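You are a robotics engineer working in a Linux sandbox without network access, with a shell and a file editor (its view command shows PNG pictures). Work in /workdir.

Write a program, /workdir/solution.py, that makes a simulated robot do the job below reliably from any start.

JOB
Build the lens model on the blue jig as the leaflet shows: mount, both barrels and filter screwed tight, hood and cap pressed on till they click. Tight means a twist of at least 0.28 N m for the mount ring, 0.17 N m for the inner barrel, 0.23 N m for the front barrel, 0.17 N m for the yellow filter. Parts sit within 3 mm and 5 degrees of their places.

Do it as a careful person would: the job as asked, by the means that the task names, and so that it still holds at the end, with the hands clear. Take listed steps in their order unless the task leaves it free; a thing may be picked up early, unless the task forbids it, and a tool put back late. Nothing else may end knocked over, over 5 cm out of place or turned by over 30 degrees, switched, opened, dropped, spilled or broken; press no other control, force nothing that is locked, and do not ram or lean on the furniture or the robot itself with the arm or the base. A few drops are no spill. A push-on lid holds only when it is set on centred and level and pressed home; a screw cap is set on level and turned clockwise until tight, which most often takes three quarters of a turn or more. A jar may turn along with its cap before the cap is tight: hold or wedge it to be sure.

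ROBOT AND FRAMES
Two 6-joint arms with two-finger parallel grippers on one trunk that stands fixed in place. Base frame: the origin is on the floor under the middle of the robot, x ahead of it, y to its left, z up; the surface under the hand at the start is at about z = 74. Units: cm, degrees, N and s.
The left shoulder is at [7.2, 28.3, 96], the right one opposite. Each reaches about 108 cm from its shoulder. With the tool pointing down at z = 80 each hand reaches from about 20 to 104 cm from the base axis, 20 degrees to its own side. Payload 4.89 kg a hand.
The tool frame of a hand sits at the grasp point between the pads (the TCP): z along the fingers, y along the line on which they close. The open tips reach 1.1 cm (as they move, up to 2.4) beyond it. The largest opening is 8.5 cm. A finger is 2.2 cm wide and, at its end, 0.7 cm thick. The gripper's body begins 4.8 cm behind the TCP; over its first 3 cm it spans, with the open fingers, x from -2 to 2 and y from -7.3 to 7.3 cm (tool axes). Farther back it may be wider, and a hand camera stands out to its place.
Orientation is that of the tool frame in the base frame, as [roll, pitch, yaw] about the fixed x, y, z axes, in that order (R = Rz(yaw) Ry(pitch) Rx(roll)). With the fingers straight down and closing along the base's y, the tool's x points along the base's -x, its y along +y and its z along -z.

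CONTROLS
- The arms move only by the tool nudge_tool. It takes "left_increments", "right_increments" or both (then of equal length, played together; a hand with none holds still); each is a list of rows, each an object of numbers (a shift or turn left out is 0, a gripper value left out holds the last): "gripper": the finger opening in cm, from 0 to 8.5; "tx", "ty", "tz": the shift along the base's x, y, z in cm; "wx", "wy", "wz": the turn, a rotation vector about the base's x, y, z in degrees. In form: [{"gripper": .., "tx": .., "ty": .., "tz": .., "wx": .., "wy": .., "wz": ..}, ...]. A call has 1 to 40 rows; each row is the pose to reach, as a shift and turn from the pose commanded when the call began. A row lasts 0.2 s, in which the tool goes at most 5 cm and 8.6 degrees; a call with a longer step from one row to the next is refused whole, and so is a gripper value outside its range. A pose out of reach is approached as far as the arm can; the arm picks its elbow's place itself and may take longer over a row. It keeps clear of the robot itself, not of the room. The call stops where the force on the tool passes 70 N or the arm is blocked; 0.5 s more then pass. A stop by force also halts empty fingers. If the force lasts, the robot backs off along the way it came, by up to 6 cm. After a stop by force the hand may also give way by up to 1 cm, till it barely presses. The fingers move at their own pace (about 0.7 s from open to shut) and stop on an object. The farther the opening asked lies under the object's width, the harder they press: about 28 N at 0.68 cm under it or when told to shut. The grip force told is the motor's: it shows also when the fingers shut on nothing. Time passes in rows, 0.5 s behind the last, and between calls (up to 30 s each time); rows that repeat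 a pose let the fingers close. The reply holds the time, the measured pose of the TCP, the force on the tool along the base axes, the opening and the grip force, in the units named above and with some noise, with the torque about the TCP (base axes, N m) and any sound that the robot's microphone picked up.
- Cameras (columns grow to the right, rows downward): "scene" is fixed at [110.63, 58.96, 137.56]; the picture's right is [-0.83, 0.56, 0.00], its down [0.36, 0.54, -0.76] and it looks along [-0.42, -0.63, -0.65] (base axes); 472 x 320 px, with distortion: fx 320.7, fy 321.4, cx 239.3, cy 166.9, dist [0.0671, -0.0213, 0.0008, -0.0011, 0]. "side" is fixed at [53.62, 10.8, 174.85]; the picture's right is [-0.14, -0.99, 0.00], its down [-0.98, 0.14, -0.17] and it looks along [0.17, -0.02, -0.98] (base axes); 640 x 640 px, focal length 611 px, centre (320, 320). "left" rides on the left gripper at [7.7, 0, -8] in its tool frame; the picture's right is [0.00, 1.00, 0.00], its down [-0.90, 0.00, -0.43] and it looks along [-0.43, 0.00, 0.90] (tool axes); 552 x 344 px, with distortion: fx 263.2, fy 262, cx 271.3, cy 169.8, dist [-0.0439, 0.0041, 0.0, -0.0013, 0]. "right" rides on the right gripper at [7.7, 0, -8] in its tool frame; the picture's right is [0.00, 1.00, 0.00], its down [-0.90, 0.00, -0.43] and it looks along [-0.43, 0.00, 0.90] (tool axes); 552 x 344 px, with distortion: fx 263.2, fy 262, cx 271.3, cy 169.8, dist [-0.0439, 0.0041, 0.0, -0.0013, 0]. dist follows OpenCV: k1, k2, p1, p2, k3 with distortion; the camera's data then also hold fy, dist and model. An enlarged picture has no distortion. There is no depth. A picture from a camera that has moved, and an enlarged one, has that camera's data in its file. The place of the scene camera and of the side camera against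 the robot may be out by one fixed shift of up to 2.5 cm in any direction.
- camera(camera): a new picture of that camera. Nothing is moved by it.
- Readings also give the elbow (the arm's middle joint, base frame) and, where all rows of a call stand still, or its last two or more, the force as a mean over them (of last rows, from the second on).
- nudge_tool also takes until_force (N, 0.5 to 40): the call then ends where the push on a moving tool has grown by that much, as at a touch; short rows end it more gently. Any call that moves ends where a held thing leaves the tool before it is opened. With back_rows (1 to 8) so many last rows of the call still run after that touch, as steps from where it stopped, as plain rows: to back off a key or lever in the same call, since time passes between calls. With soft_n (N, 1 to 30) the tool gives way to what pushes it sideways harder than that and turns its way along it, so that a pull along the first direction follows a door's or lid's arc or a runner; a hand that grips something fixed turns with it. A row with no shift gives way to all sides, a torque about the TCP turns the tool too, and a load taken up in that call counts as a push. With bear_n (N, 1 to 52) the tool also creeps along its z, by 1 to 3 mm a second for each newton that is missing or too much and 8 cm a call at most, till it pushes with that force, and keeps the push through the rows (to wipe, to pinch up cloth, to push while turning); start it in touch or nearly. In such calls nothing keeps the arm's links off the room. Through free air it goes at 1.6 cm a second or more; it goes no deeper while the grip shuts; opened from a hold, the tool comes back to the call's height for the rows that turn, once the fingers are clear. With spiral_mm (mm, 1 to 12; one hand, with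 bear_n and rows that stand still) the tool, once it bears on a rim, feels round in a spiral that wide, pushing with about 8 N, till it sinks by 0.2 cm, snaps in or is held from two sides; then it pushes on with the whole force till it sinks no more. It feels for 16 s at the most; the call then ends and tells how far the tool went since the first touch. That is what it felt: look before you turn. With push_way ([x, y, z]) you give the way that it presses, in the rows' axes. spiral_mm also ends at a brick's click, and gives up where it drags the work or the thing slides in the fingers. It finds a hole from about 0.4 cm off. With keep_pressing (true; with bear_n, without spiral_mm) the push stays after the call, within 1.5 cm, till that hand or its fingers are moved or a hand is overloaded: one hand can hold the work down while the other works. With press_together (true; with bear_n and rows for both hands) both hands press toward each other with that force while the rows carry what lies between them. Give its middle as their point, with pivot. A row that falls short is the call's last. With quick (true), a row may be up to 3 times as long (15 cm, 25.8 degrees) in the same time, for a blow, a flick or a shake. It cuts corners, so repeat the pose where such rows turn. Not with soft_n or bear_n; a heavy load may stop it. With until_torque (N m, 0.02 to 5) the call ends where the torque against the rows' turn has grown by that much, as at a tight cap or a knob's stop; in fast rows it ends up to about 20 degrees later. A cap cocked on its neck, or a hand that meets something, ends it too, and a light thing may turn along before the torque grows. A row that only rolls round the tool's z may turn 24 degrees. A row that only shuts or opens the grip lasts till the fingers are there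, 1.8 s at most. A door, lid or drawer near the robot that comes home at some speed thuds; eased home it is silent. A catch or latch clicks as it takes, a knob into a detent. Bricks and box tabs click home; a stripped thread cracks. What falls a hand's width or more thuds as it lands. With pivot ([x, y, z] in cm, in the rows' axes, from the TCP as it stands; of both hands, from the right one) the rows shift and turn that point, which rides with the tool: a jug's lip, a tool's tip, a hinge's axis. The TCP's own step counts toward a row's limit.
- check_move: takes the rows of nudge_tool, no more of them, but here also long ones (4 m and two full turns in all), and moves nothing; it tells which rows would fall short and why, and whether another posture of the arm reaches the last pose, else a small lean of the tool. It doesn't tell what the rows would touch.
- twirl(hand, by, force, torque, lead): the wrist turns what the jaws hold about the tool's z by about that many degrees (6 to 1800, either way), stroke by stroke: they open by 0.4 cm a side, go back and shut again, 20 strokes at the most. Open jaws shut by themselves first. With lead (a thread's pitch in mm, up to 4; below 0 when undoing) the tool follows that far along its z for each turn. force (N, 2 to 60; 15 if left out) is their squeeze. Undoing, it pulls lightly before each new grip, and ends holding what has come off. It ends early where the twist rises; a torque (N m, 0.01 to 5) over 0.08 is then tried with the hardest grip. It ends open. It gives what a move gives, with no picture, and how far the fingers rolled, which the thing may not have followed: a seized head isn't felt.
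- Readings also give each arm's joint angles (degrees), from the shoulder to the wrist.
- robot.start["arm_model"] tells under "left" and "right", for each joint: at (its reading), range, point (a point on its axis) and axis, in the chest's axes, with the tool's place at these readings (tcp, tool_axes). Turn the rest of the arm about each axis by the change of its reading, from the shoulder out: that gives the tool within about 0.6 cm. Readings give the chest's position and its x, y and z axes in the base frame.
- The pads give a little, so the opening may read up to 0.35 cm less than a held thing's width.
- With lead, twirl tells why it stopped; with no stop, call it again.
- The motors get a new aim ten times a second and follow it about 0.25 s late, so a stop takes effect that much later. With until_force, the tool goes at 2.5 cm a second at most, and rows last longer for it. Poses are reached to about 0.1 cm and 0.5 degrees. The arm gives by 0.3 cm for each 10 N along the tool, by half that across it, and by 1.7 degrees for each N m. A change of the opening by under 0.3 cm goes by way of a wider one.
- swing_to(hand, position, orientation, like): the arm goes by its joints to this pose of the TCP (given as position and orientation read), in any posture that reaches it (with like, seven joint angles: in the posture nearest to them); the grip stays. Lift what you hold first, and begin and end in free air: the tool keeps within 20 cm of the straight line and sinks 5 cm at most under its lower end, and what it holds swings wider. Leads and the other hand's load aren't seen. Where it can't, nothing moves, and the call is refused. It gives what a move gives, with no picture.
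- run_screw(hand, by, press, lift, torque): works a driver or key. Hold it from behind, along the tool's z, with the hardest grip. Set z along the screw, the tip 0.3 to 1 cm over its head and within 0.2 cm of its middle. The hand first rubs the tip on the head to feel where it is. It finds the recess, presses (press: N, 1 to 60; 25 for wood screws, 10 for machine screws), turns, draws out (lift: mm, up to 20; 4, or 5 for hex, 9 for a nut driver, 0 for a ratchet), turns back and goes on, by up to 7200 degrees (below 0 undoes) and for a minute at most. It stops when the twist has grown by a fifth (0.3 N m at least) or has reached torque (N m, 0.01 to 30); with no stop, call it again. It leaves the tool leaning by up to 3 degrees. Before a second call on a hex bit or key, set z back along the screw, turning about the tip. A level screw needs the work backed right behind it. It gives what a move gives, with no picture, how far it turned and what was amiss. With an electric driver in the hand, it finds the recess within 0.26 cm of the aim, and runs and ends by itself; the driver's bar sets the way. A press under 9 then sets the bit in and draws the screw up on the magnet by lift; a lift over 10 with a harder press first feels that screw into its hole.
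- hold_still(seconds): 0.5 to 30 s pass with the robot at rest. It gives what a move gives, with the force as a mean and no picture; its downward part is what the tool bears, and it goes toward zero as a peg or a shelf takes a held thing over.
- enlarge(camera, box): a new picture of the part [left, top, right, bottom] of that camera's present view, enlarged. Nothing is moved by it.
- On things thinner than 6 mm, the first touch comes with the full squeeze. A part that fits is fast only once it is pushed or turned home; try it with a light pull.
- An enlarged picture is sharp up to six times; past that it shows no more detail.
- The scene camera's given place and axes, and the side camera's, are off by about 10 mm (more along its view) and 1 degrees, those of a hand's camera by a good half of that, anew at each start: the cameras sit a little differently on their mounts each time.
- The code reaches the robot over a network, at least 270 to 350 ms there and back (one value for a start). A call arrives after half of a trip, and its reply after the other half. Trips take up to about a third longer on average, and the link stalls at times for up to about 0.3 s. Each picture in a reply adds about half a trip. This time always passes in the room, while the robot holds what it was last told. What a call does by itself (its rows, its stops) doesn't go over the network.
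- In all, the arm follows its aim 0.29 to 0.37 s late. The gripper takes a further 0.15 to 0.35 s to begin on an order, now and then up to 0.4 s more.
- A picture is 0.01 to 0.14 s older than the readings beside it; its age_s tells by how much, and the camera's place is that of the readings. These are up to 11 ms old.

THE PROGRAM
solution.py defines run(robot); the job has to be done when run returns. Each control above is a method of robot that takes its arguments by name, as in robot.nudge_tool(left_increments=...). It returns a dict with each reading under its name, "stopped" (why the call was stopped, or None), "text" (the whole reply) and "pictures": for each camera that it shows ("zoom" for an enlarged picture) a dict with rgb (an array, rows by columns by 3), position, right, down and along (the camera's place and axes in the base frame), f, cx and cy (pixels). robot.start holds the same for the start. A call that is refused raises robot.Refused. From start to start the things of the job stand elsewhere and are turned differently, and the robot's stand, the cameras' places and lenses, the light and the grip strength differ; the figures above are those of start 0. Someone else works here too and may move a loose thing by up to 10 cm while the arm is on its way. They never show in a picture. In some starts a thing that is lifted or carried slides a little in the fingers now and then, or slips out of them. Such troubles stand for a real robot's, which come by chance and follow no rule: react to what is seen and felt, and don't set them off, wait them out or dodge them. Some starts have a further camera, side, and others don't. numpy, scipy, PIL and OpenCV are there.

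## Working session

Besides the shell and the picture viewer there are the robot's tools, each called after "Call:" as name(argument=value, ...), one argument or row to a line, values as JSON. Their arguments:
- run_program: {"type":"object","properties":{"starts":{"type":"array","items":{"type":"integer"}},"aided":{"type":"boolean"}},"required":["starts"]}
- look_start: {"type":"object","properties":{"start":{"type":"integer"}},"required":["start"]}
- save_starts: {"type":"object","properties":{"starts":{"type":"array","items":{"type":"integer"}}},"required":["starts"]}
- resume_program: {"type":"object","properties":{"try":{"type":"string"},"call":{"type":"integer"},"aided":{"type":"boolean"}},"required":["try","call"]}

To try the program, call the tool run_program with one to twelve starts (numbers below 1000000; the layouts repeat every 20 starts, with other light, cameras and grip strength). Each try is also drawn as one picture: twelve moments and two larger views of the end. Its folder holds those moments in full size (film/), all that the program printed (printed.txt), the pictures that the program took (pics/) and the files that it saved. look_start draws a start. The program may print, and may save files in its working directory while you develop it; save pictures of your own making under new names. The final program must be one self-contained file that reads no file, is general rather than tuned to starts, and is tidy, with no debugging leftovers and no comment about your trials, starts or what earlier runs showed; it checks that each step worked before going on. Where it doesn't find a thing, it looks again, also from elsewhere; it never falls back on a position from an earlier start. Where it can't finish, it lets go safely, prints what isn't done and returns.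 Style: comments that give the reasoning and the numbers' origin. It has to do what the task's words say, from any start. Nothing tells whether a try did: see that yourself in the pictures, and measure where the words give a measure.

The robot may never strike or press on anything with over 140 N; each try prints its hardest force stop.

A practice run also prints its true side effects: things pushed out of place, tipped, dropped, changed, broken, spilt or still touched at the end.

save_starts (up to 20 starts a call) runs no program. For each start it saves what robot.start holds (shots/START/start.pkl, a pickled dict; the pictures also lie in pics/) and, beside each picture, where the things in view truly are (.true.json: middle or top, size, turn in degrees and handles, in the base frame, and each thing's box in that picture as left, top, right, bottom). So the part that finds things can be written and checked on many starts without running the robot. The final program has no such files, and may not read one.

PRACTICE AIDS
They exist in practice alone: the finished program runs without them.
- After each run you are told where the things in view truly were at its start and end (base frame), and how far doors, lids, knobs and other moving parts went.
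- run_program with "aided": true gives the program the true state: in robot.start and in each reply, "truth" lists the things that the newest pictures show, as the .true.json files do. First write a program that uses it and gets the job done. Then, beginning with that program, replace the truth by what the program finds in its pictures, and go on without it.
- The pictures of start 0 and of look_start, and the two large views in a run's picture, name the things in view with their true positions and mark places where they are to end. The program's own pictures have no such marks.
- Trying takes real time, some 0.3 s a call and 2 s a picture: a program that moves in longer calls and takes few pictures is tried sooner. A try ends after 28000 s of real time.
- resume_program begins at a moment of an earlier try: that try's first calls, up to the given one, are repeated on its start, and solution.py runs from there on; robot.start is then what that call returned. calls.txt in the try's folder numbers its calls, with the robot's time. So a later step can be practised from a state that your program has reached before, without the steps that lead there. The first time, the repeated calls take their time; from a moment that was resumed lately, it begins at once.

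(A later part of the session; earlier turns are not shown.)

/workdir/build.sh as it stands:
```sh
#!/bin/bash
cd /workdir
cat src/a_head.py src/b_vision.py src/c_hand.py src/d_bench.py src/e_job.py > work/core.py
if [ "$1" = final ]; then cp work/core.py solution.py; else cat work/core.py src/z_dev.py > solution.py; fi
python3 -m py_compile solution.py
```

```bash
cd /workdir && sed -n 270,560p src/e_job.py
```

```text
        above = with_z(pose, hand.aim[2])
        hand.move(with_z(pose, min(above[2], pose[2] + part.height + 1.0)), pace=1.5)
        if hand.feel(pose, 0.4, 6.0):
            # The thinnest parts stand 0.7 cm above the fingertips, so a stop much higher is on a part, not beside one.
            if hand.position[2] > pose[2] + 0.55:
                hand.move(above)
                raise Setback(f'something is under the fingers at the {part.name}')
            pose = with_z(pose, max(pose[2], hand.position[2] + 0.1))
        hand.settle(pose, 0.13)
        hand.grip(0)
        # The fingers centre the part between them; along x it stays where it was.
        middle = (foot + part.height / 2 * axes[:, 2] - hand.position) @ hand.axes * [1, 0, 1]
        axes = hand.axes.T @ axes
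        self.hold = Hold(hand, part, width, middle - part.height / 2 * axes[:, 2], axes, foot)
        if abs(hand.opening - width) > 0.3:
            self.let_go()
            raise Setback(f'the fingers missed the {part.name}')

    def choose_rescue(self, part, middle, axis):
        """The hand, pose and width to take a fallen part with, so that it can be set down as nearly upright as may be.

        A grip across it does best with the hand leaning toward its top. One on its two ends only gets it out of a corner.
        """
        bench, options = self.bench, []
        floor = middle[2] - part.rest_height(axis) + (part.tips if axis[2] > 0.7 else 0.25)
        if apart(middle, bench.jig) < 3:
            # The fingers stay over all of the model that they could catch along with the part.
            floor = max(floor, bench.top(part.radius - 0.4) + 0.15)
        grips = [(turn([0, lean, 0]), 2 * part.radius, 0.0) for lean in range(-180, 180, 10)]
        grips += [(turn([side, 0, 0]), part.height, part.radius - 1.2) for side in (-90, 90)]
        for spin, (grip, width, back) in product(range(0, 360, 10), grips):
            axes = axes_along(axis) @ turn(spin * UP) @ grip @ DOWN
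            # One finger may be lower than the other by up to 25 degrees, which gains reach.
            if abs(axes[2, 1]) > 0.43 or not LEANS[0] - 1 < lean_for(axes[2]) < LEANS[1] + 1:
                continue
            wanted = lean_for(axis @ axes)
            tilt_left = 100 if back else abs(wanted - np.clip(wanted, *LEANS))
            point = middle - back * axes[:, 2]
            for hand in self.hands:
                pose = hand.wind(pad_pose(pose_of(point, axes), width, floor))
                if hand.reaches(pose) and hand.reaches(shifted(pose, 7 * UP)):
                    room = bench.hand_room(pose[None], width + AIR)[0]
                    raised = (pose[:3] + (tip_length(width) - 0.8) * axes[:, 2] - point)[2]
                    cost = 6 * max(0, 1.2 - room) ** 2 + tilt_left / 10 + 3 * raised + 6 * abs(axes[2, 1]) + axes[2, 2]
                    options.append((cost + self.detour(hand, pose), hand, pose, width))
        if not options:
            raise Setback(f'the {part.name} has fallen out of reach')
        return min(options, key=lambda option: option[0])[1:]

    def turn_up(self, part, middle, axis):
        """Takes up a fallen part and sets it down turned by up to 100 degrees; one that is upside down takes two goes."""
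        hand, pose, width = self.choose_rescue(part, middle, axis)
        self.travel(hand, shifted(pose, 7 * UP), width + AIR)
        self.take(hand, pose, width, part, middle - part.height / 2 * axis, axes_along(axis))
        if hand.feel(shifted(pose, 7 * UP), 0.5, 12.0):
            raise Setback(f'the {part.name} does not come along')
        self.set_down()

    def let_go(self):
        """Opens the fingers and rises till their tips are over the part, and over the model if they are at it."""
        hand, part, foot = self.hold.hand, self.hold.part, self.hold.place()[0]
        top = max(foot[2] + part.height, self.bench.top() if apart(foot, self.bench.jig) < 3 else 0)
        hand.grip(self.hold.width + AIR)
        self.hold = None
        hand.move(with_z(hand.aim, max(top + 3.5, self.hover_z())), pace=2.0)

    def look_at_hold(self):
        """Where the picture shows the held part's foot, in the tool's frame, and how much of its rims fits."""
        hold, (foot, axes) = self.hold, self.hold.place()
        view = hold.hand.look(foot + hold.part.height * UP, hold.part.radius + 1.2)
        seen, _, support = fit_rims(view, hold.part, foot, axes)
        return (seen - hold.hand.position) @ hold.hand.axes, support

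    def check_hold(self):
        """Compares the part in the fingers with how it looked there before it was lifted.

        The fit repeats to within 1 mm, and a tilt of 10 degrees halves the length of rim that fits.
        """
        seen, support = self.look_at_hold()
        if support < 0.6 * self.hold.first_support or np.linalg.norm(seen - self.hold.first_seen) > 0.17:
            raise Setback(f'the {self.hold.part.name} has shifted in the fingers')

    def set_down(self):
        """Stands the held part on the nearest free spot from which a hand can take it straight onto the model."""
        hand, part, axis, bench = self.hold.hand, self.hold.part, self.hold.axes[:, 2], self.bench
        middle = self.hold.foot + part.height / 2 * axis
        lean = np.clip(lean_for(axis), *LEANS) if abs(axis[1]) < 0.5 else 0
        # The table is convex, so what lies between the things on it is table too.
        known = [bench.jig + 14 * heading(angle) for angle in range(0, 360, 45)] + [self.hold.source] + list(bench.feet.values())
        outline = cv2.convexHull(np.float32([point[:2] for point in known]))
        spots = bench.area(1.5).reshape(-1, 3)
        # A part let go on a slant tumbles by up to 4 cm, so room is worth a longer way.
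        free = np.minimum(bench.room(spots, part.radius), 5.5)
        order = np.argsort(apart(spots, hand.position) + 0.3 * apart(spots, bench.jig) - 4 * free)
        for spot in spots[order[free[order] > 3.0]]:
            if cv2.pointPolygonTest(outline, spot[:2].tolist(), False) < 0:
                continue
            takers = [self.grasps(taker, part, spot + heading(taker.bearing(spot)), 0)[1]
                      for taker in self.hands if self.reaches_model(taker, part) and spot[1] * np.sign(taker.base[1]) > -15]
            if not any((room > 1.2).any() for room in takers):
                continue
            for swing in (0, 20, -20, 45, -45, 90, -90, 135, -135):
                pose = pose_at(spot, hand.aim[5] + swing, lean, hand.aim[5] + swing)
                pose[:3] += part.rest_height(axes_of(pose) @ axis) * UP - axes_of(pose) @ middle
                above = shifted(pose, 5.5 * UP)
                if hand.reaches(pose) and hand.reaches(above) and bench.hand_room(pose[None], self.hold.width + AIR)[0] > 1.2:
                    self.travel(hand, above)
                    hand.feel(shifted(pose, 1.5 * UP), 0.5)
                    hand.feel(shifted(pose, -0.8 * UP), 0.15, 3.0)
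                    bench.feet[part] = at(hand.position + hand.axes @ middle, bench.table)
                    self.let_go()
                    return
        raise Setback(f'there is no free spot for the {part.name}')

    # Building

    def over_seat(self, z):
        """The pose that holds the part's foot on the model's axis at height z."""
        pose = pose_at(at(self.bench.jig, z), self.yaw_at_model(self.hold.hand))
        return shifted(pose, -axes_of(pose) @ self.hold.foot)

    def yaw_at_model(self, hand):
        bearing = hand.bearing(self.bench.jig)
        return bearing + np.clip(hand.aim[5] - bearing, -150, 150)

    def set_on(self):
        """Lowers the held part onto its seat, lets go of it and looks whether it stands there."""
        hand, part, bench = self.hold.hand, self.hold.part, self.bench
        self.travel(hand, self.over_seat(bench.top() + 1.6))
        for second_try in (False, True):
            self.check_hold()
            hand.move(self.over_seat(bench.top() + 0.5), pace=0.6)
            hand.settle(self.over_seat(bench.top() + 0.5), 0.1)
            seated = self.over_seat(bench.seat(part)[2] + part.travel)
            # The fits leave about 0.5 mm of play, as much as the arm scatters, so the hand yields sideways.
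            hand.feel(shifted(seated, -0.35 * UP), 0.2, 8.0, soft_n=1)
            if second_try and hand.position[2] > seated[2] + 0.2:
                hand.bear(8, spiral_mm=4)
            if hand.position[2] < seated[2] + 0.2:
                break
            hand.move(self.over_seat(bench.top() + 1.6), pace=0.5)
        else:
            raise Setback(f'the {part.name} does not go down onto its seat')
        if part.clicks:
            hand.bear(15)
        self.let_go()
        # The camera looks on at a slant, so a part that sits too high shows as far off to the side.
        foot = bench.seat(part) + (part.travel if part.twist else 0) * UP
        seen, _, support = fit_rims(hand.look(foot + part.height * UP, part.radius + 1.5), part, foot)
        if support < 0.28 or apart(seen, foot) > 0.22:
            raise Setback(f'the {part.name} is not seen on its seat')
        bench.built.append(part)

    def hand_at_model(self):
        """The hand that is over the model; if none is, the nearer one is brought there."""
        hand = min(self.hands, key=lambda hand: apart(hand.pose, self.bench.jig))
        if apart(hand.pose, self.bench.jig) > 0.5 or np.linalg.norm(hand.pose[3:5]) > 3:
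            hand = self.nearest_hand(self.bench.jig)
            self.travel(hand, pose_at(at(self.bench.jig, self.bench.top() + 3.5), self.yaw_at_model(hand)))
        return hand

    def screw(self, part):
        """Turns the part till it stops, with half as much twist again as the job asks for."""
        hand, torque = self.hand_at_model(), 1.5 * part.twist + 0.02
        for _ in range(4):
            pose = grasp_pose(part, self.bench.seat(part) + 0.1 * UP, self.yaw_at_model(hand))
            hand.move(pose, pace=1.5, grip=opening_for(part))
            hand.settle(pose, 0.08)
            rolled, tight = hand.twirl(1440, torque)
            self.rolled += rolled
            if tight:
                break
        if tight and self.rolled < 0.6 * part.angle:
            # Tight so soon, it sits askew on its thread and has to come off again.
            hand.twirl(-self.rolled - 90, 2 * torque)
            hand.grip(opening_for(part))
            tight, self.rolled = False, 0.0
        hand.move(with_z(hand.aim, self.bench.top() + 3.5), pace=2.0)
        if not tight:
            self.bench.built.remove(part)
            raise Setback(f'the {part.name} does not screw home')

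    def clicked(self):
        return any('snap' in hand.heard for hand in self.hands)

    def press(self, part):
        """Unless the part has clicked already, pushes on its rim with both fingertips, harder each time."""
        for force in (22, 35):
            if self.clicked():
                return
            hand, opening = self.hand_at_model(), 2 * part.radius - 1.0
            pose = pose_at(self.bench.seat(part) + (part.height + tip_length(opening)) * UP, self.yaw_at_model(hand))
            hand.move(shifted(pose, 1.5 * UP), pace=1.0, grip=opening)
            hand.feel(pose)
            hand.bear(force, 8)
            hand.move(shifted(pose, 1.5 * UP), pace=1.0)
        if not self.clicked():
            self.bench.built.remove(part)
            raise Setback(f'the {part.name} does not click')

    def add(self, part):
        """One step of the leaflet, from wherever an earlier go at it ended."""
        bench = self.bench
        if part not in bench.feet and part not in bench.built:
            self.search(part)
        if part not in bench.built:
            if not self.pick(part):
                self.set_down()
                if not self.pick(part):
                    raise Setback(f'the {part.name} cannot be taken straight from above')
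            self.set_on()
        if part.twist:
            self.screw(part)
        if part.clicks:
            self.press(part)

    # Setbacks

    def empty_hand(self):
        """Sets down a part that is still held after a setback. How it then stands has to be seen anew."""
        if self.hold is None:
            return
        hand, part = self.hold.hand, self.hold.part
        if abs(hand.opening - self.hold.width) > 0.5:
            self.hold = None
            return
        if apart(hand.pose, self.bench.jig) < 3:
            clear = hand.aim[2] + max(0, self.bench.top() + 1.6 - self.hold.place()[0][2])
            if hand.feel(with_z(hand.aim, clear), 0.5, 12.0):
                self.let_go()  # it is stuck on the model, and is not torn off
                return
        self.set_down()
        del self.bench.feet[part]

    def insist(self, step, tries):
        for number in range(tries):
            try:
                self.empty_hand()
                return step(number)
            except (Setback, self.robot.Refused) as setback:
                print(setback)
        raise GiveUp(f'no success in {tries} goes')

    def build(self):
        self.insist(self.prepare, 4)
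        for part in PARTS:
            self.rolled = 0.0
            for hand in self.hands:
                hand.heard = ''
            self.insist(lambda _: self.add(part), 12)
            self.done.append(part)

    def withdraw(self):
        """Leaves nothing in the fingers, if need be by lowering it where it is, and takes both hands clear."""
        with suppress(GiveUp):
            self.insist(lambda _: None, 2)
        with suppress(Setback, self.robot.Refused):
            if self.hold:
                self.hold.hand.feel(with_z(self.hold.hand.aim, self.bench.table), 0.3)
                self.let_go()
        for hand in self.hands:
            with suppress(Setback, self.robot.Refused):
                self.park(hand)


def run(robot):
    job = Job(robot)
    try:
        job.build()
    except GiveUp as reason:
        print(f'Giving up: {reason}. Not done:', ', '.join(part.name for part in PARTS if part not in job.done))
    job.withdraw()
```

```bash
cd /workdir && cat src/z_dev.py && cat work/exp4.py && cat work/exp3.py && ls runs | tail -30
```

```text
# ---------------------------------------------------------------- development wrapper
import pickle, time, inspect, traceback
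np.set_printoptions(precision=2, suppress=True, linewidth=200)
DEV = dict(views=[], log=open('log.txt', 'w', buffering=1), t0=time.time(), job=None, tag='', calls=0)
TRUE_NAME = {'focus ring': 'ribbed focus ring'}
def note(*a):
    j = DEV['job']
    t = max(h.reply['time_s'] for h in j.hands) if j else 0
    print(f'[{t:6.1f} {time.time()-DEV["t0"]:5.0f}]', *a, file=DEV['log'])
def true_things():
    j = DEV['job']
    if 'truth' not in j.robot.start: return {}
    return {t['name']: t for t in DEV.get('truth', [])}
def _wrap(cls, name, after):
    f = getattr(cls, name) if cls else globals()[name]
    def g(*a, **k):
        try:
            r = f(*a, **k)
        except Setback as e:
            note('  !!', name, e); raise
        after(r, *a, **k); return r
    if cls: setattr(cls, name, g)
    else: globals()[name] = g
def _keep(v, h, *a):
    caller = [f.function for f in inspect.stack()[2:5]]
    j = DEV['job']; held = j.hold and (j.hold.part.name, j.hold.foot.copy())
    DEV['views'].append(dict(picture=v.picture, hand=h.name, position=h.position, axes=h.axes, opening=h.opening, caller=caller, part=DEV['tag'],
        mount_error=h.mount_error.copy(), table_colour=h.table_colour, args=a, held=held, upright=j.hold and j.hold.axes, truth=true_things(), time=h.reply['time_s'],
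        jig=None if j.bench.jig is None else j.bench.jig.copy(), top=None if j.bench.jig is None else j.bench.top(),
        leaflet=j.bench.leaflet, feet={p.name: f for p, f in j.bench.feet.items()}, built=len(j.bench.built)))
    note('   picture', len(DEV['views']) - 1, caller[0])
_wrap(Hand, 'look', _keep); _wrap(Hand, 'overview', _keep)
def _played(r, h, poses, grip=None, **o):
    if r or o or 'heard' in h.reply or grip == 0:
        note('   play', h.name, o, 'grip', grip, 'pose', h.pose, 'off', (h.pose - poses[-1])[:3], 'F', h.reply[h.name + '_force'], 'w', h.opening, h.reply[h.name + '_grip_force'], (h.reply['stopped'] or '')[:110], h.reply.get('heard', ''))
_wrap(Hand, 'play', _played)
_wrap(Hand, 'settle', lambda r, h, goal, w: note('   settled', h.pose - goal))
def _fit(r, view, part, foot, axes=np.eye(3), free=(0, 1)):
    if part is not JIG:
        t = true_things().get(TRUE_NAME.get(part.name, part.name))
        note('   fit', part.name, free, r[0], 'change', (r[0] - foot) @ axes, turn_of(axes.T @ r[1])[:2], f'support {r[2]:.2f}', ('true', t['centre'], t['foot_top_z'], t['tilt']) if t else '')
_wrap(None, 'fit_rims', _fit)
_wrap(None, 'best_match', lambda r, v, part, near, span: part is not JIG and note('   match', part.name, f'{r[0]:.2f}', r[1], 'moved', (r[1] - near)[:2]))
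_wrap(None, 'fit_camera', lambda r, h, v, f: note('camera', h.name, h.mount_error, r))
def _pose(r, views, part, spot, rise, hollow):
    t = true_things().get(TRUE_NAME.get(part.name, part.name))
    note('POSE', part.name, len(views), 'spot', spot, f'score {r[0]:.2f}', r[1], f'tilt {np.degrees(np.arccos(r[2][2])):.0f}', ('true', t['centre'], t['foot_top_z'], t['tilt']) if t else '')
_wrap(None, 'find_pose', _pose)
_wrap(None, 'label_score', lambda r, v, p, m, a: note('LABEL', p.name, len(v), f'{r:.3f}', a, true_things().get(TRUE_NAME.get(p.name, p.name), {}).get('tilt')))
_wrap(Job, 'choose_rescue', lambda r, j, p, m, a: note('RESCUE', r[0].name, r[1], r[2], 'lean', round(lean_for(axes_of(r[1])[2])), 'wanted', round(lean_for(a @ axes_of(r[1]))), 'room', j.bench.hand_room(r[1][None], r[2] + AIR)))
_wrap(None, 'find_strays', lambda r, *a: note('strays', [x[:2] for x in r]))
_wrap(None, 'find_jig', lambda r, *a: note('jig', r))
_wrap(None, 'find_leaflet', lambda r, *a: note('leaflet', r))
_wrap(Bench, 'place_parts', lambda r, b, v, w: note('parts', ' '.join(f'{p.name[:5]} {f[0]:.1f},{f[1]:.1f}' for p, f in b.feet.items()), 'missing', [p.name for p in w if p not in b.feet]))
def _route(r, b, h, goal, opening, load=None):
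    poses = np.concatenate([leg(a, c, 1.0) for a, c in zip([h.aim] + r, r)])
    room = b.hand_room(poses, opening, load=load).min()
    if room < 1.0 or len(r) > 3: note('   route', h.name, h.aim, '->', goal, len(r), f'room {room:.2f}')
_wrap(Bench, 'route', _route)
_wrap(Job, 'choose_grasp', lambda r, j, part: note('grasp', part.name, r[0].name, r[1], r[2], 'room', j.bench.hand_room(r[1][None], opening_for(part), skip=part)))
_wrap(Job, 'feel_height', lambda r, j, h: note('table', j.bench.table))
_wrap(Job, 'set_down', lambda r, j: note('set down'))
for _n in ('pick', 'set_on', 'screw', 'press', 'prepare', 'search'): _wrap(Job, _n, lambda *a: None)
_add = Job.add
def _add2(j, part):
    DEV['tag'] = part.name; note('=====', part.name); return _add(j, part)
Job.add = _add2
_init = Job.__init__
def _init2(j, robot):
    _init(j, robot); DEV['job'] = j
Job.__init__ = _init2
class _Spy:
    def __init__(s, robot): s._r = robot; s.start = robot.start; s.Refused = robot.Refused
    def __getattr__(s, n):
        def call(**k):
            DEV['calls'] += 1
            r = getattr(s._r, n)(**k)
            if n in ('camera', 'enlarge') and 'truth' in r: DEV['truth'] = r['truth']
            if n == 'twirl':
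                note('   twirl', k['by'], r[k['hand']+'_position'], r[k['hand']+'_orientation'], [l for l in r['text'].split('\n') if not l.startswith(('left', 'right', 'chest', 'time_s'))])
            return r
        return call
_run = run
def run(robot):
    try:
        _run(_Spy(robot))
    except Exception:
        note(traceback.format_exc()); print(traceback.format_exc()[-600:])
    note('end')
    for v in DEV['views']:
        v['picture'] = dict(v['picture'], rgb=cv2.imencode('.png', v['picture']['rgb'])[1])
    pickle.dump(DEV['views'], open('views.pkl', 'wb'))

_check = Job.check_hold
def _drop(j):
    hand, part = j.hold.hand, j.hold.part
    if 'rng' not in DEV:
        DEV['rng'] = np.random.default_rng(int(1000 * j.hands[0].first_position[0] + 100000 * j.hands[1].first_position[1] ** 2) + SEED)
        DEV['todo'] = set(DEV['rng'].permutation(12)[:4].tolist())
    k = PARTS.index(part)
    if k in DEV['todo']:
        DEV['todo'].remove(k)
        r = DEV['rng'].choice([0.1, 0.3, 0.5, 0.8, 1.3]); off = r * heading(DEV['rng'].uniform(0, 360))
        hand.move(shifted(hand.aim, off))
        hand.grip(opening_for(part))
        note('DROP', part.name, r, 'call', DEV['calls'])
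        raise Setback(f'DROPPED {part.name} {r}')
    _check(j)
Job.check_hold = _drop

def _exp(robot):
    j = Job(robot); b = j.bench
    j.insist(j.prepare, 2)
    k = int(np.argmin(abs(np.array([-17.0, -28.1, -2.8, -18.5, -22.3, 7.0]) - b.feet[PARTS[1]][1])))
    def attempt(f):
        try: f()
        except Exception as e:
            print('  failed', repr(e)[:150]); note(traceback.format_exc()); j.empty_hand()
    for part in (PARTS[(k + SHIFT) % 6], PARTS[6 + (k + 2 * SHIFT) % 6]):
        DEV['tag'] = part.name
        for target in (60, 170):
            note('=====', part.name, 'knock to', target)
            def knock():
                if part not in b.feet: j.search(part)
                middle, axis = j.examine(part, b.feet.pop(part))
                for n in range(3):
                    j.turn_up(part, middle, -axis)
                    spot = b.feet.pop(part)
                    if target < 100: break
                    middle, axis = j.examine(part, spot) or j.locate(part)
                    if axis[2] < -0.98 or part in PARTS[3:6]: break
            attempt(knock)
            note('===== recover', part.name, 'call', DEV['calls'])
            attempt(lambda: j.search(part))
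_run = _exp
014_start24
014_start25
015_start15
015_start16
016_start11
016_start13
016_start15
016_start16
016_start17
016_start18
017_start10
017_start12
017_start19
017_start23
017_start24
017_start26
017_start27
017_start28
017_start29
017_start34
017_start40
017_start42
018_start10
018_start23
018_start28
018_start29
018_start31
018_start34
018_start40
018_start42
```

```bash
cd /workdir && sed -e "s/DEV\['todo'\] = set(DEV\['rng'\].permutation(12)\[:4\].tolist())/DEV['todo'] = {int(DEV['rng'].choice([3,4,5])), int(DEV['rng'].choice([0,1,2,6,7])), int(DEV['rng'].choice([8,9,10,11,11]))}/" work/exp4.py > work/exp5.py && grep todo work/exp5.py && ./build.sh && (echo "SEED=1"; cat work/exp5.py) >> solution.py && python3 -m py_compile solution.py
```

```text
        DEV['todo'] = {int(DEV['rng'].choice([3,4,5])), int(DEV['rng'].choice([0,1,2,6,7])), int(DEV['rng'].choice([8,9,10,11,11]))}
    if k in DEV['todo']:
        DEV['todo'].remove(k)
```

Call:
run_program(
  starts=[10,28,29,40,23,42,34,31,5,7],
  aided=true,
)

```text
start 10: the program ran to its end; ended at 1227 s after 409 calls; force stops 0; side effects: none; picture: runs/019_start10/film.png
truly, at the start (base frame, cm): small lens cell middle [60.5, -12.1, 75.1], turned 21.0 degrees; scale ring middle [83.3, 9.7, 74.5], turned 100.0 degrees; ribbed focus ring middle [82.4, -2.5, 74.9], turned 24.0 degrees; aperture ring middle [80.5, -16.4, 74.5], turned -23.0 degrees; iris unit middle [44.9, 13.5, 74.8], turned -177.0 degrees; large lens cell middle [68.2, -8.6, 74.8], turned 48.0 degrees; mount ring middle [45.6, 27.2, 74.9], turned 77.0 degrees; inner barrel middle [59.1, 20.0, 76.2], turned -148.0 degrees; front barrel middle [63.2, -19.1, 75.7], turned -116.0 degrees; yellow filter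 middle [39.8, -4.2, 74.6], turned -170.0 degrees; lens hood middle [71.1, 31.7, 75.4], turned -90.0 degrees; hood cap middle [56.4, 8.7, 74.7], turned -95.0 degrees
truly, at the end (base frame, cm): small lens cell middle [68.0, 10.0, 77.6], turned 22.0 degrees; scale ring middle [68.0, 10.0, 77.4], turned 103.0 degrees; ribbed focus ring middle [68.0, 10.0, 78.8], turned 11.0 degrees; aperture ring middle [68.0, 10.0, 80.2], turned -20.0 degrees; iris unit middle [68.0, 10.0, 81.5], turned -179.0 degrees; large lens cell middle [68.0, 9.9, 82.7], turned 42.0 degrees; mount ring middle [68.0, 10.0, 76.4], turned -17.0 degrees; inner barrel middle [68.0, 10.0, 79.1], turned -145.0 degrees; front barrel middle [68.0, 10.0, 82.5], turned 158.0 degrees; yellow filter middle [68.0, 10.0, 84.5], turned -174.0 degrees; lens hood middle [68.0, 10.0, 86.0], turned -90.0 degrees; hood cap middle [68.0, 10.0, 87.7], turned -96.0 degrees
DROPPED small lens cell 0.8
the small lens cell does not stand as it should; setting it upright
DROPPED focus ring 0.1
DROPPED hood cap 0.3
the left hand did not get through (stopped in row 2 (left hand): the held thing left the tool; the commanded pose is now the measured one)

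start 28: the program ran to its end; ended at 1549 s after 527 calls; force stops 0; side effects: none; picture: runs/019_start28/film.png
truly, at the start (base frame, cm): small lens cell middle [68.9, -5.7, 75.1], turned 36.0 degrees; scale ring middle [56.8, 8.1, 74.5], turned 132.0 degrees; ribbed focus ring middle [44.6, 5.5, 74.9], turned 115.0 degrees; aperture ring middle [71.7, -26.8, 74.5], turned -133.0 degrees; iris unit middle [81.8, 33.2, 74.8], turned 21.0 degrees; large lens cell middle [48.4, 19.4, 74.8], turned 130.0 degrees; mount ring middle [52.0, 36.5, 74.9], turned -137.0 degrees; inner barrel middle [76.9, 20.9, 76.2], turned -133.0 degrees; front barrel middle [66.4, 17.7, 75.7], turned -152.0 degrees; yellow filter middle [55.4, -2.8, 74.6], turned -39.0 degrees; lens hood middle [76.6, 8.1, 75.4], turned 81.0 degrees; hood cap middle [80.5, -25.5, 74.7], turned 163.0 degrees
truly, at the end (base frame, cm): small lens cell middle [68.0, 5.0, 77.6], turned 42.0 degrees; scale ring middle [68.0, 5.0, 77.4], turned 134.0 degrees; ribbed focus ring middle [68.0, 5.0, 78.8], turned -125.0 degrees; aperture ring middle [68.0, 5.0, 80.2], turned -132.0 degrees; iris unit middle [68.0, 5.0, 81.5], turned 21.0 degrees; large lens cell middle [68.0, 4.9, 82.7], turned 123.0 degrees; mount ring middle [68.0, 5.0, 76.4], turned 135.0 degrees; inner barrel middle [68.0, 5.0, 79.1], turned -132.0 degrees; front barrel middle [68.0, 5.0, 82.5], turned 147.0 degrees; yellow filter middle [68.0, 5.0, 84.5], turned -47.0 degrees; lens hood middle [68.0, 5.0, 86.0], turned 79.0 degrees; hood cap middle [68.0, 5.0, 87.7], turned 163.0 degrees
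DROPPED small lens cell 0.5
DROPPED focus ring 0.5
the focus ring does not stand as it should; setting it upright
the focus ring does not stand as it should; setting it upright
DROPPED yellow filter 1.3
the yellow filter does not stand as it should; setting it upright

start 29: the program ran to its end; ended at 1640 s after 515 calls; force stops 0; side effects: lens hood on the floor; picture: runs/019_start29/film.png
truly, at the start (base frame, cm): small lens cell middle [53.5, 5.1, 75.1], turned -88.0 degrees; scale ring middle [64.6, -2.4, 74.5], turned -36.0 degrees; ribbed focus ring middle [72.9, 42.7, 74.9], turned 149.0 degrees; aperture ring middle [89.3, -13.2, 74.5], turned -172.0 degrees; iris unit middle [62.3, 7.4, 74.8], turned 7.0 degrees; large lens cell middle [64.5, 14.4, 74.8], turned -81.0 degrees; mount ring middle [77.0, -3.7, 74.9], turned -19.0 degrees; inner barrel middle [63.2, 31.5, 76.2], turned -61.0 degrees; front barrel middle [64.3, -17.8, 75.7], turned -131.0 degrees; yellow filter middle [54.4, 13.7, 74.6], turned 39.0 degrees; lens hood middle [83.5, 19.7, 75.4], turned -80.0 degrees; hood cap middle [72.4, 21.3, 74.7], turned 61.0 degrees; leaflet middle [101.8, 13.1, 87.3], turned -94.0 degrees
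truly, at the end (base frame, cm): small lens cell middle [73.0, 10.0, 77.6], turned -83.0 degrees; scale ring middle [73.0, 10.0, 77.4], turned -33.0 degrees; ribbed focus ring middle [73.0, 10.0, 78.8], turned 151.0 degrees; aperture ring middle [73.0, 10.0, 80.2], turned -166.0 degrees; iris unit middle [73.0, 10.0, 81.5], turned -4.0 degrees; large lens cell middle [73.1, 10.0, 82.7], turned -95.0 degrees; mount ring middle [73.0, 10.0, 76.4], turned -103.0 degrees; inner barrel middle [73.0, 10.0, 79.2], turned -56.0 degrees; front barrel middle [73.0, 10.0, 82.5], turned 129.0 degrees; yellow filter middle [73.0, 10.0, 84.5], turned 30.0 degrees; lens hood middle [-38.3, 234.3, 2.8], turned -120.0 degrees; hood cap middle [72.4, 21.3, 74.7], turned 61.0 degrees
DROPPED aperture ring 0.5
DROPPED large lens cell 0.5
DROPPED lens hood 0.1
Giving up: the lens hood is nowhere to be seen. Not done: lens hood, hood cap

start 40: the program ran to its end; ended at 1725 s after 598 calls; force stops 0; side effects: none; picture: runs/019_start40/film.png
truly, at the start (base frame, cm): small lens cell middle [87.2, -22.6, 75.1], turned -130.0 degrees; scale ring middle [90.6, 9.2, 74.5], turned 117.0 degrees; ribbed focus ring middle [74.8, 19.0, 74.9], turned -31.0 degrees; aperture ring middle [79.4, -17.3, 74.5], turned 56.0 degrees; iris unit middle [72.8, -4.1, 74.8], turned 110.0 degrees; large lens cell middle [66.3, -7.3, 74.8], turned 44.0 degrees; mount ring middle [84.7, 37.7, 74.9], turned 101.0 degrees; inner barrel middle [92.6, 19.8, 76.2], turned -64.0 degrees; front barrel middle [90.6, -7.0, 75.7], turned 125.0 degrees; yellow filter middle [57.0, -8.0, 74.6], turned -86.0 degrees; lens hood middle [74.3, 39.7, 75.4], turned 100.0 degrees; hood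 cap middle [66.7, 5.1, 74.7], turned -96.0 degrees
truly, at the end (base frame, cm): small lens cell middle [78.0, 5.0, 77.6], turned -124.0 degrees; scale ring middle [78.0, 5.0, 77.4], turned -70.0 degrees; ribbed focus ring middle [78.0, 5.0, 78.8], turned -29.0 degrees; aperture ring middle [78.0, 5.0, 80.2], turned 58.0 degrees; iris unit middle [78.0, 5.0, 81.5], turned 156.0 degrees; large lens cell middle [78.0, 5.0, 82.7], turned 41.0 degrees; mount ring middle [78.0, 5.0, 76.4], turned 15.0 degrees; inner barrel middle [78.0, 5.0, 79.1], turned -59.0 degrees; front barrel middle [78.0, 5.0, 82.5], turned 35.0 degrees; yellow filter middle [78.0, 5.0, 84.5], turned -86.0 degrees; lens hood middle [78.0, 5.0, 86.0], turned 100.0 degrees; hood cap middle [78.0, 5.0, 87.7], turned -95.0 degrees
the mount ring is not where it was
DROPPED scale ring 0.8
the scale ring does not stand as it should; setting it upright
the scale ring does not stand as it should; setting it upright
DROPPED iris unit 0.1
the iris unit does not stand as it should; setting it upright
DROPPED hood cap 0.5
the hood cap does not stand as it should; setting it upright

start 23: the program ran to its end; ended at 1558 s after 529 calls; force stops 0; side effects: none; picture: runs/019_start23/film.png
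truly, at the start (base frame, cm): small lens cell middle [87.4, 4.9, 75.1], turned 53.0 degrees; scale ring middle [75.7, -2.7, 74.5], turned -13.0 degrees; ribbed focus ring middle [56.1, 32.4, 74.9], turned 100.0 degrees; aperture ring middle [62.6, 9.4, 74.5], turned -168.0 degrees; iris unit middle [74.7, 34.0, 74.8], turned -73.0 degrees; large lens cell middle [67.0, 21.2, 74.8], turned 119.0 degrees; mount ring middle [75.2, 22.6, 74.9], turned -55.0 degrees; inner barrel middle [82.8, 44.2, 76.2], turned 56.0 degrees; front barrel middle [79.5, -15.8, 75.7], turned 140.0 degrees; yellow filter middle [66.5, 0.7, 74.6], turned 134.0 degrees; lens hood middle [105.7, 33.1, 75.4], turned 60.0 degrees; hood cap middle [88.0, 19.7, 74.7], turned -165.0 degrees
truly, at the end (base frame, cm): small lens cell middle [78.0, 10.0, 77.6], turned -77.0 degrees; scale ring middle [78.0, 10.0, 77.4], turned 27.0 degrees; ribbed focus ring middle [78.0, 9.9, 78.8], turned 105.0 degrees; aperture ring middle [78.0, 10.0, 80.2], turned -163.0 degrees; iris unit middle [78.0, 10.0, 81.5], turned -70.0 degrees; large lens cell middle [78.0, 9.9, 82.7], turned 119.0 degrees; mount ring middle [78.0, 10.0, 76.4], turned -140.0 degrees; inner barrel middle [78.0, 10.0, 79.1], turned 60.0 degrees; front barrel middle [78.0, 10.0, 82.5], turned 50.0 degrees; yellow filter middle [78.0, 10.0, 84.5], turned 137.0 degrees; lens hood middle [78.0, 10.0, 86.0], turned 54.0 degrees; hood cap middle [78.0, 10.0, 87.7], turned -166.0 degrees
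DROPPED small lens cell 0.3
the small lens cell does not stand as it should; setting it upright
DROPPED scale ring 0.5
the scale ring does not stand as it should; setting it upright
DROPPED hood cap 0.5
the hood cap does not stand as it should; setting it upright

start 42: the program ran to its end; ended at 1760 s after 612 calls; force stops 0; side effects: none; picture: runs/019_start42/film.png
truly, at the start (base frame, cm): small lens cell middle [85.9, -9.1, 75.1], turned -82.0 degrees; scale ring middle [73.0, -7.9, 74.5], turned 66.0 degrees; ribbed focus ring middle [63.8, 39.4, 74.9], turned -129.0 degrees; aperture ring middle [63.4, -23.6, 74.5], turned 168.0 degrees; iris unit middle [63.3, 28.8, 74.8], turned 39.0 degrees; large lens cell middle [74.8, 24.3, 74.8], turned 80.0 degrees; mount ring middle [80.1, 0.8, 74.9], turned 107.0 degrees; inner barrel middle [85.8, 32.1, 76.2], turned 91.0 degrees; front barrel middle [85.3, -18.8, 75.7], turned -56.0 degrees; yellow filter middle [56.7, -11.4, 74.6], turned -144.0 degrees; lens hood middle [83.0, 43.6, 75.4], turned 55.0 degrees; hood cap middle [55.2, 19.0, 74.7], turned -125.0 degrees; leaflet middle [102.0, 7.2, 87.3], turned -87.0 degrees
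truly, at the end (base frame, cm): small lens cell middle [73.0, 10.0, 77.6], turned -77.0 degrees; scale ring middle [73.0, 10.0, 77.4], turned 104.0 degrees; ribbed focus ring middle [73.1, 10.0, 78.8], turned -127.0 degrees; aperture ring middle [73.0, 10.0, 80.2], turned 170.0 degrees; iris unit middle [73.0, 10.0, 81.5], turned 37.0 degrees; large lens cell middle [73.0, 10.0, 82.7], turned 75.0 degrees; mount ring middle [73.0, 10.0, 76.4], turned 28.0 degrees; inner barrel middle [73.0, 10.0, 79.1], turned 96.0 degrees; front barrel middle [73.0, 10.0, 82.5], turned -154.0 degrees; yellow filter middle [73.0, 10.0, 84.5], turned -139.0 degrees; lens hood middle [73.0, 10.0, 86.0], turned 55.0 degrees; hood cap middle [73.0, 10.0, 87.7], turned -125.0 degrees
the mount ring is not where it was
the small lens cell has shifted in the fingers
DROPPED scale ring 0.8
the scale ring does not stand as it should; setting it upright
the scale ring does not stand as it should; setting it upright
DROPPED iris unit 0.8
the iris unit does not stand as it should; setting it upright
DROPPED yellow filter 0.5
the yellow filter does not stand as it should; setting it upright

start 34: the program ran to its end; ended at 1177 s after 395 calls; force stops 0; side effects: none; picture: runs/019_start34/film.png
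truly, at the start (base frame, cm): small lens cell middle [56.4, -12.9, 75.1], turned 140.0 degrees; scale ring middle [62.2, -21.7, 74.5], turned 112.0 degrees; ribbed focus ring middle [70.9, 32.4, 74.9], turned -14.0 degrees; aperture ring middle [82.4, -5.7, 74.5], turned -106.0 degrees; iris unit middle [63.3, 12.2, 74.8], turned -24.0 degrees; large lens cell middle [63.8, 20.6, 74.8], turned -166.0 degrees; mount ring middle [60.9, 1.2, 74.9], turned -137.0 degrees; inner barrel middle [81.1, 39.3, 76.2], turned 126.0 degrees; front barrel middle [76.9, -15.0, 75.7], turned 99.0 degrees; yellow filter middle [84.1, 9.0, 74.6], turned 135.0 degrees; lens hood middle [62.9, 31.5, 75.4], turned -7.0 degrees; hood cap middle [78.2, 18.5, 74.7], turned -9.0 degrees
truly, at the end (base frame, cm): small lens cell middle [73.0, 5.0, 77.6], turned 144.0 degrees; scale ring middle [73.0, 4.9, 77.4], turned 112.0 degrees; ribbed focus ring middle [83.6, 9.0, 77.6], turned 158.0 degrees; aperture ring middle [82.4, -5.7, 74.5], turned -106.0 degrees; iris unit middle [63.3, 12.2, 74.8], turned -24.0 degrees; large lens cell middle [63.8, 20.6, 74.8], turned -166.0 degrees; mount ring middle [73.0, 5.0, 76.4], turned 139.0 degrees; inner barrel middle [73.0, 5.0, 79.1], turned 130.0 degrees; front barrel middle [76.9, -15.0, 75.7], turned 99.0 degrees; yellow filter middle [84.1, 9.0, 74.6], turned 136.0 degrees; lens hood middle [62.9, 31.5, 75.4], turned -7.0 degrees; hood cap middle [78.2, 18.5, 74.7], turned -9.0 degrees
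the fingers missed the mount ring
DROPPED focus ring 1.3
the focus ring does not stand as it should; setting it upright
Giving up: the focus ring is nowhere to be seen. Not done: focus ring, aperture ring, iris unit, large lens cell, front barrel, yellow filter, lens hood, hood cap

start 31: the program ran to its end; ended at 1488 s after 504 calls; force stops 0; side effects: none; picture: runs/019_start31/film.png
truly, at the start (base frame, cm): small lens cell middle [67.0, -22.2, 75.1], turned -70.0 degrees; scale ring middle [72.4, -11.8, 74.5], turned 26.0 degrees; ribbed focus ring middle [71.5, 25.4, 74.9], turned 12.0 degrees; aperture ring middle [97.4, -16.0, 74.5], turned -86.0 degrees; iris unit middle [91.3, 20.1, 74.8], turned -146.0 degrees; large lens cell middle [70.6, 17.6, 74.8], turned 64.0 degrees; mount ring middle [67.0, -0.7, 74.9], turned -123.0 degrees; inner barrel middle [98.2, 21.5, 76.2], turned -72.0 degrees; front barrel middle [92.6, 1.8, 75.7], turned -141.0 degrees; yellow filter middle [78.0, -27.9, 74.6], turned -157.0 degrees; lens hood middle [83.9, 22.0, 75.4], turned -2.0 degrees; hood cap middle [89.8, -10.7, 74.7], turned -94.0 degrees
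truly, at the end (base frame, cm): small lens cell middle [83.0, 5.0, 77.6], turned -66.0 degrees; scale ring middle [83.0, 5.0, 77.4], turned 25.0 degrees; ribbed focus ring middle [83.0, 4.9, 78.8], turned 20.0 degrees; aperture ring middle [83.0, 5.0, 80.2], turned -87.0 degrees; iris unit middle [83.0, 5.0, 81.5], turned -149.0 degrees; large lens cell middle [83.0, 5.1, 82.7], turned 54.0 degrees; mount ring middle [83.0, 5.0, 76.4], turned 151.0 degrees; inner barrel middle [83.0, 5.0, 79.1], turned -68.0 degrees; front barrel middle [83.0, 5.0, 82.5], turned 149.0 degrees; yellow filter middle [83.0, 5.0, 84.5], turned -160.0 degrees; lens hood middle [83.0, 5.0, 86.0], turned -3.0 degrees; hood cap middle [83.0, 5.0, 87.7], turned -93.0 degrees
DROPPED focus ring 1.3
the focus ring does not stand as it should; setting it upright
the focus ring does not stand as it should; setting it upright
DROPPED large lens cell 0.5
DROPPED hood cap 0.3
the left hand did not get through (stopped in row 2 (left hand): the held thing left the tool; the commanded pose is now the measured one)

start 5: the program ran to its end; ended at 1840 s after 677 calls; force stops 0; side effects: none; picture: runs/019_start5/film.png
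truly, at the start (base frame, cm): small lens cell middle [83.3, 8.0, 75.1], turned 132.0 degrees; scale ring middle [80.0, 29.2, 74.5], turned -87.0 degrees; ribbed focus ring middle [83.3, -1.8, 74.9], turned 23.0 degrees; aperture ring middle [83.5, -11.3, 74.5], turned -30.0 degrees; iris unit middle [90.9, 26.8, 74.8], turned 49.0 degrees; large lens cell middle [100.8, 33.2, 74.8], turned 128.0 degrees; mount ring middle [75.5, 14.1, 74.9], turned -147.0 degrees; inner barrel middle [99.0, 11.7, 76.2], turned -88.0 degrees; front barrel middle [95.6, -0.1, 75.7], turned 7.0 degrees; yellow filter middle [64.3, -4.7, 74.6], turned -50.0 degrees; lens hood middle [89.8, 37.0, 75.4], turned 118.0 degrees; hood cap middle [92.3, -19.6, 74.7], turned -170.0 degrees
truly, at the end (base frame, cm): small lens cell middle [88.0, 14.9, 77.6], turned 140.0 degrees; scale ring middle [88.1, 15.0, 77.4], turned -80.0 degrees; ribbed focus ring middle [88.0, 15.0, 78.8], turned 25.0 degrees; aperture ring middle [88.0, 14.9, 80.2], turned -30.0 degrees; iris unit middle [88.0, 15.0, 81.5], turned 49.0 degrees; large lens cell middle [87.9, 15.0, 82.7], turned 121.0 degrees; mount ring middle [88.0, 15.0, 76.4], turned 128.0 degrees; inner barrel middle [88.0, 15.0, 79.1], turned 12.0 degrees; front barrel middle [88.0, 15.0, 82.5], turned 37.0 degrees; yellow filter middle [88.0, 15.0, 84.5], turned -44.0 degrees; lens hood middle [88.0, 15.0, 86.0], turned 117.0 degrees; hood cap middle [88.0, 15.0, 87.7], turned -174.0 degrees
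DROPPED inner barrel 0.8
the inner barrel does not stand as it should; setting it upright
DROPPED aperture ring 0.8
the aperture ring does not stand as it should; setting it upright
the aperture ring does not stand as it should; setting it upright
the left hand did not get through (stopped in row 7 (left hand): the held thing left the tool; the commanded pose is now the measured one)
DROPPED front barrel 0.8
the front barrel does not stand as it should; setting it upright
the right hand did not get through (stopped in row 7 (right hand): the held thing left the tool; the commanded pose is now the measured one)

start 7: the program ran to its end; ended at 1266 s after 428 calls; force stops 0; side effects: none; picture: runs/019_start7/film.png
truly, at the start (base frame, cm): small lens cell middle [82.2, 20.5, 75.1], turned 180.0 degrees; scale ring middle [70.5, 10.0, 74.5], turned 147.0 degrees; ribbed focus ring middle [91.5, 18.1, 74.9], turned -123.0 degrees; aperture ring middle [83.9, -7.0, 74.5], turned -157.0 degrees; iris unit middle [93.6, 26.9, 74.8], turned 96.0 degrees; large lens cell middle [69.8, 20.5, 74.8], turned 42.0 degrees; mount ring middle [106.9, 34.0, 74.9], turned 151.0 degrees; inner barrel middle [86.8, 35.8, 76.2], turned -144.0 degrees; front barrel middle [74.3, -19.2, 75.7], turned 8.0 degrees; yellow filter middle [83.9, -18.1, 74.6], turned -9.0 degrees; lens hood middle [72.0, 30.7, 75.4], turned -170.0 degrees; hood cap middle [95.1, 0.5, 74.7], turned 176.0 degrees
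truly, at the end (base frame, cm): small lens cell middle [83.0, 10.0, 77.6], turned -176.0 degrees; scale ring middle [83.1, 10.0, 77.4], turned 155.0 degrees; ribbed focus ring middle [83.0, 10.0, 78.8], turned -115.0 degrees; aperture ring middle [83.0, 10.0, 80.2], turned -145.0 degrees; iris unit middle [83.0, 9.9, 81.5], turned 96.0 degrees; large lens cell middle [83.0, 9.9, 82.7], turned 39.0 degrees; mount ring middle [83.0, 10.0, 76.4], turned 48.0 degrees; inner barrel middle [83.0, 10.0, 79.2], turned -139.0 degrees; front barrel middle [83.0, 10.0, 82.5], turned -94.0 degrees; yellow filter middle [83.0, 10.0, 84.5], turned -2.0 degrees; lens hood middle [83.0, 10.0, 86.0], turned -170.0 degrees; hood cap middle [83.0, 10.0, 87.7], turned 177.0 degrees
DROPPED aperture ring 0.1
DROPPED large lens cell 0.5
DROPPED hood cap 0.1
the left hand did not get through (stopped in row 2 (left hand): the held thing left the tool; the commanded pose is now the measured one)
```

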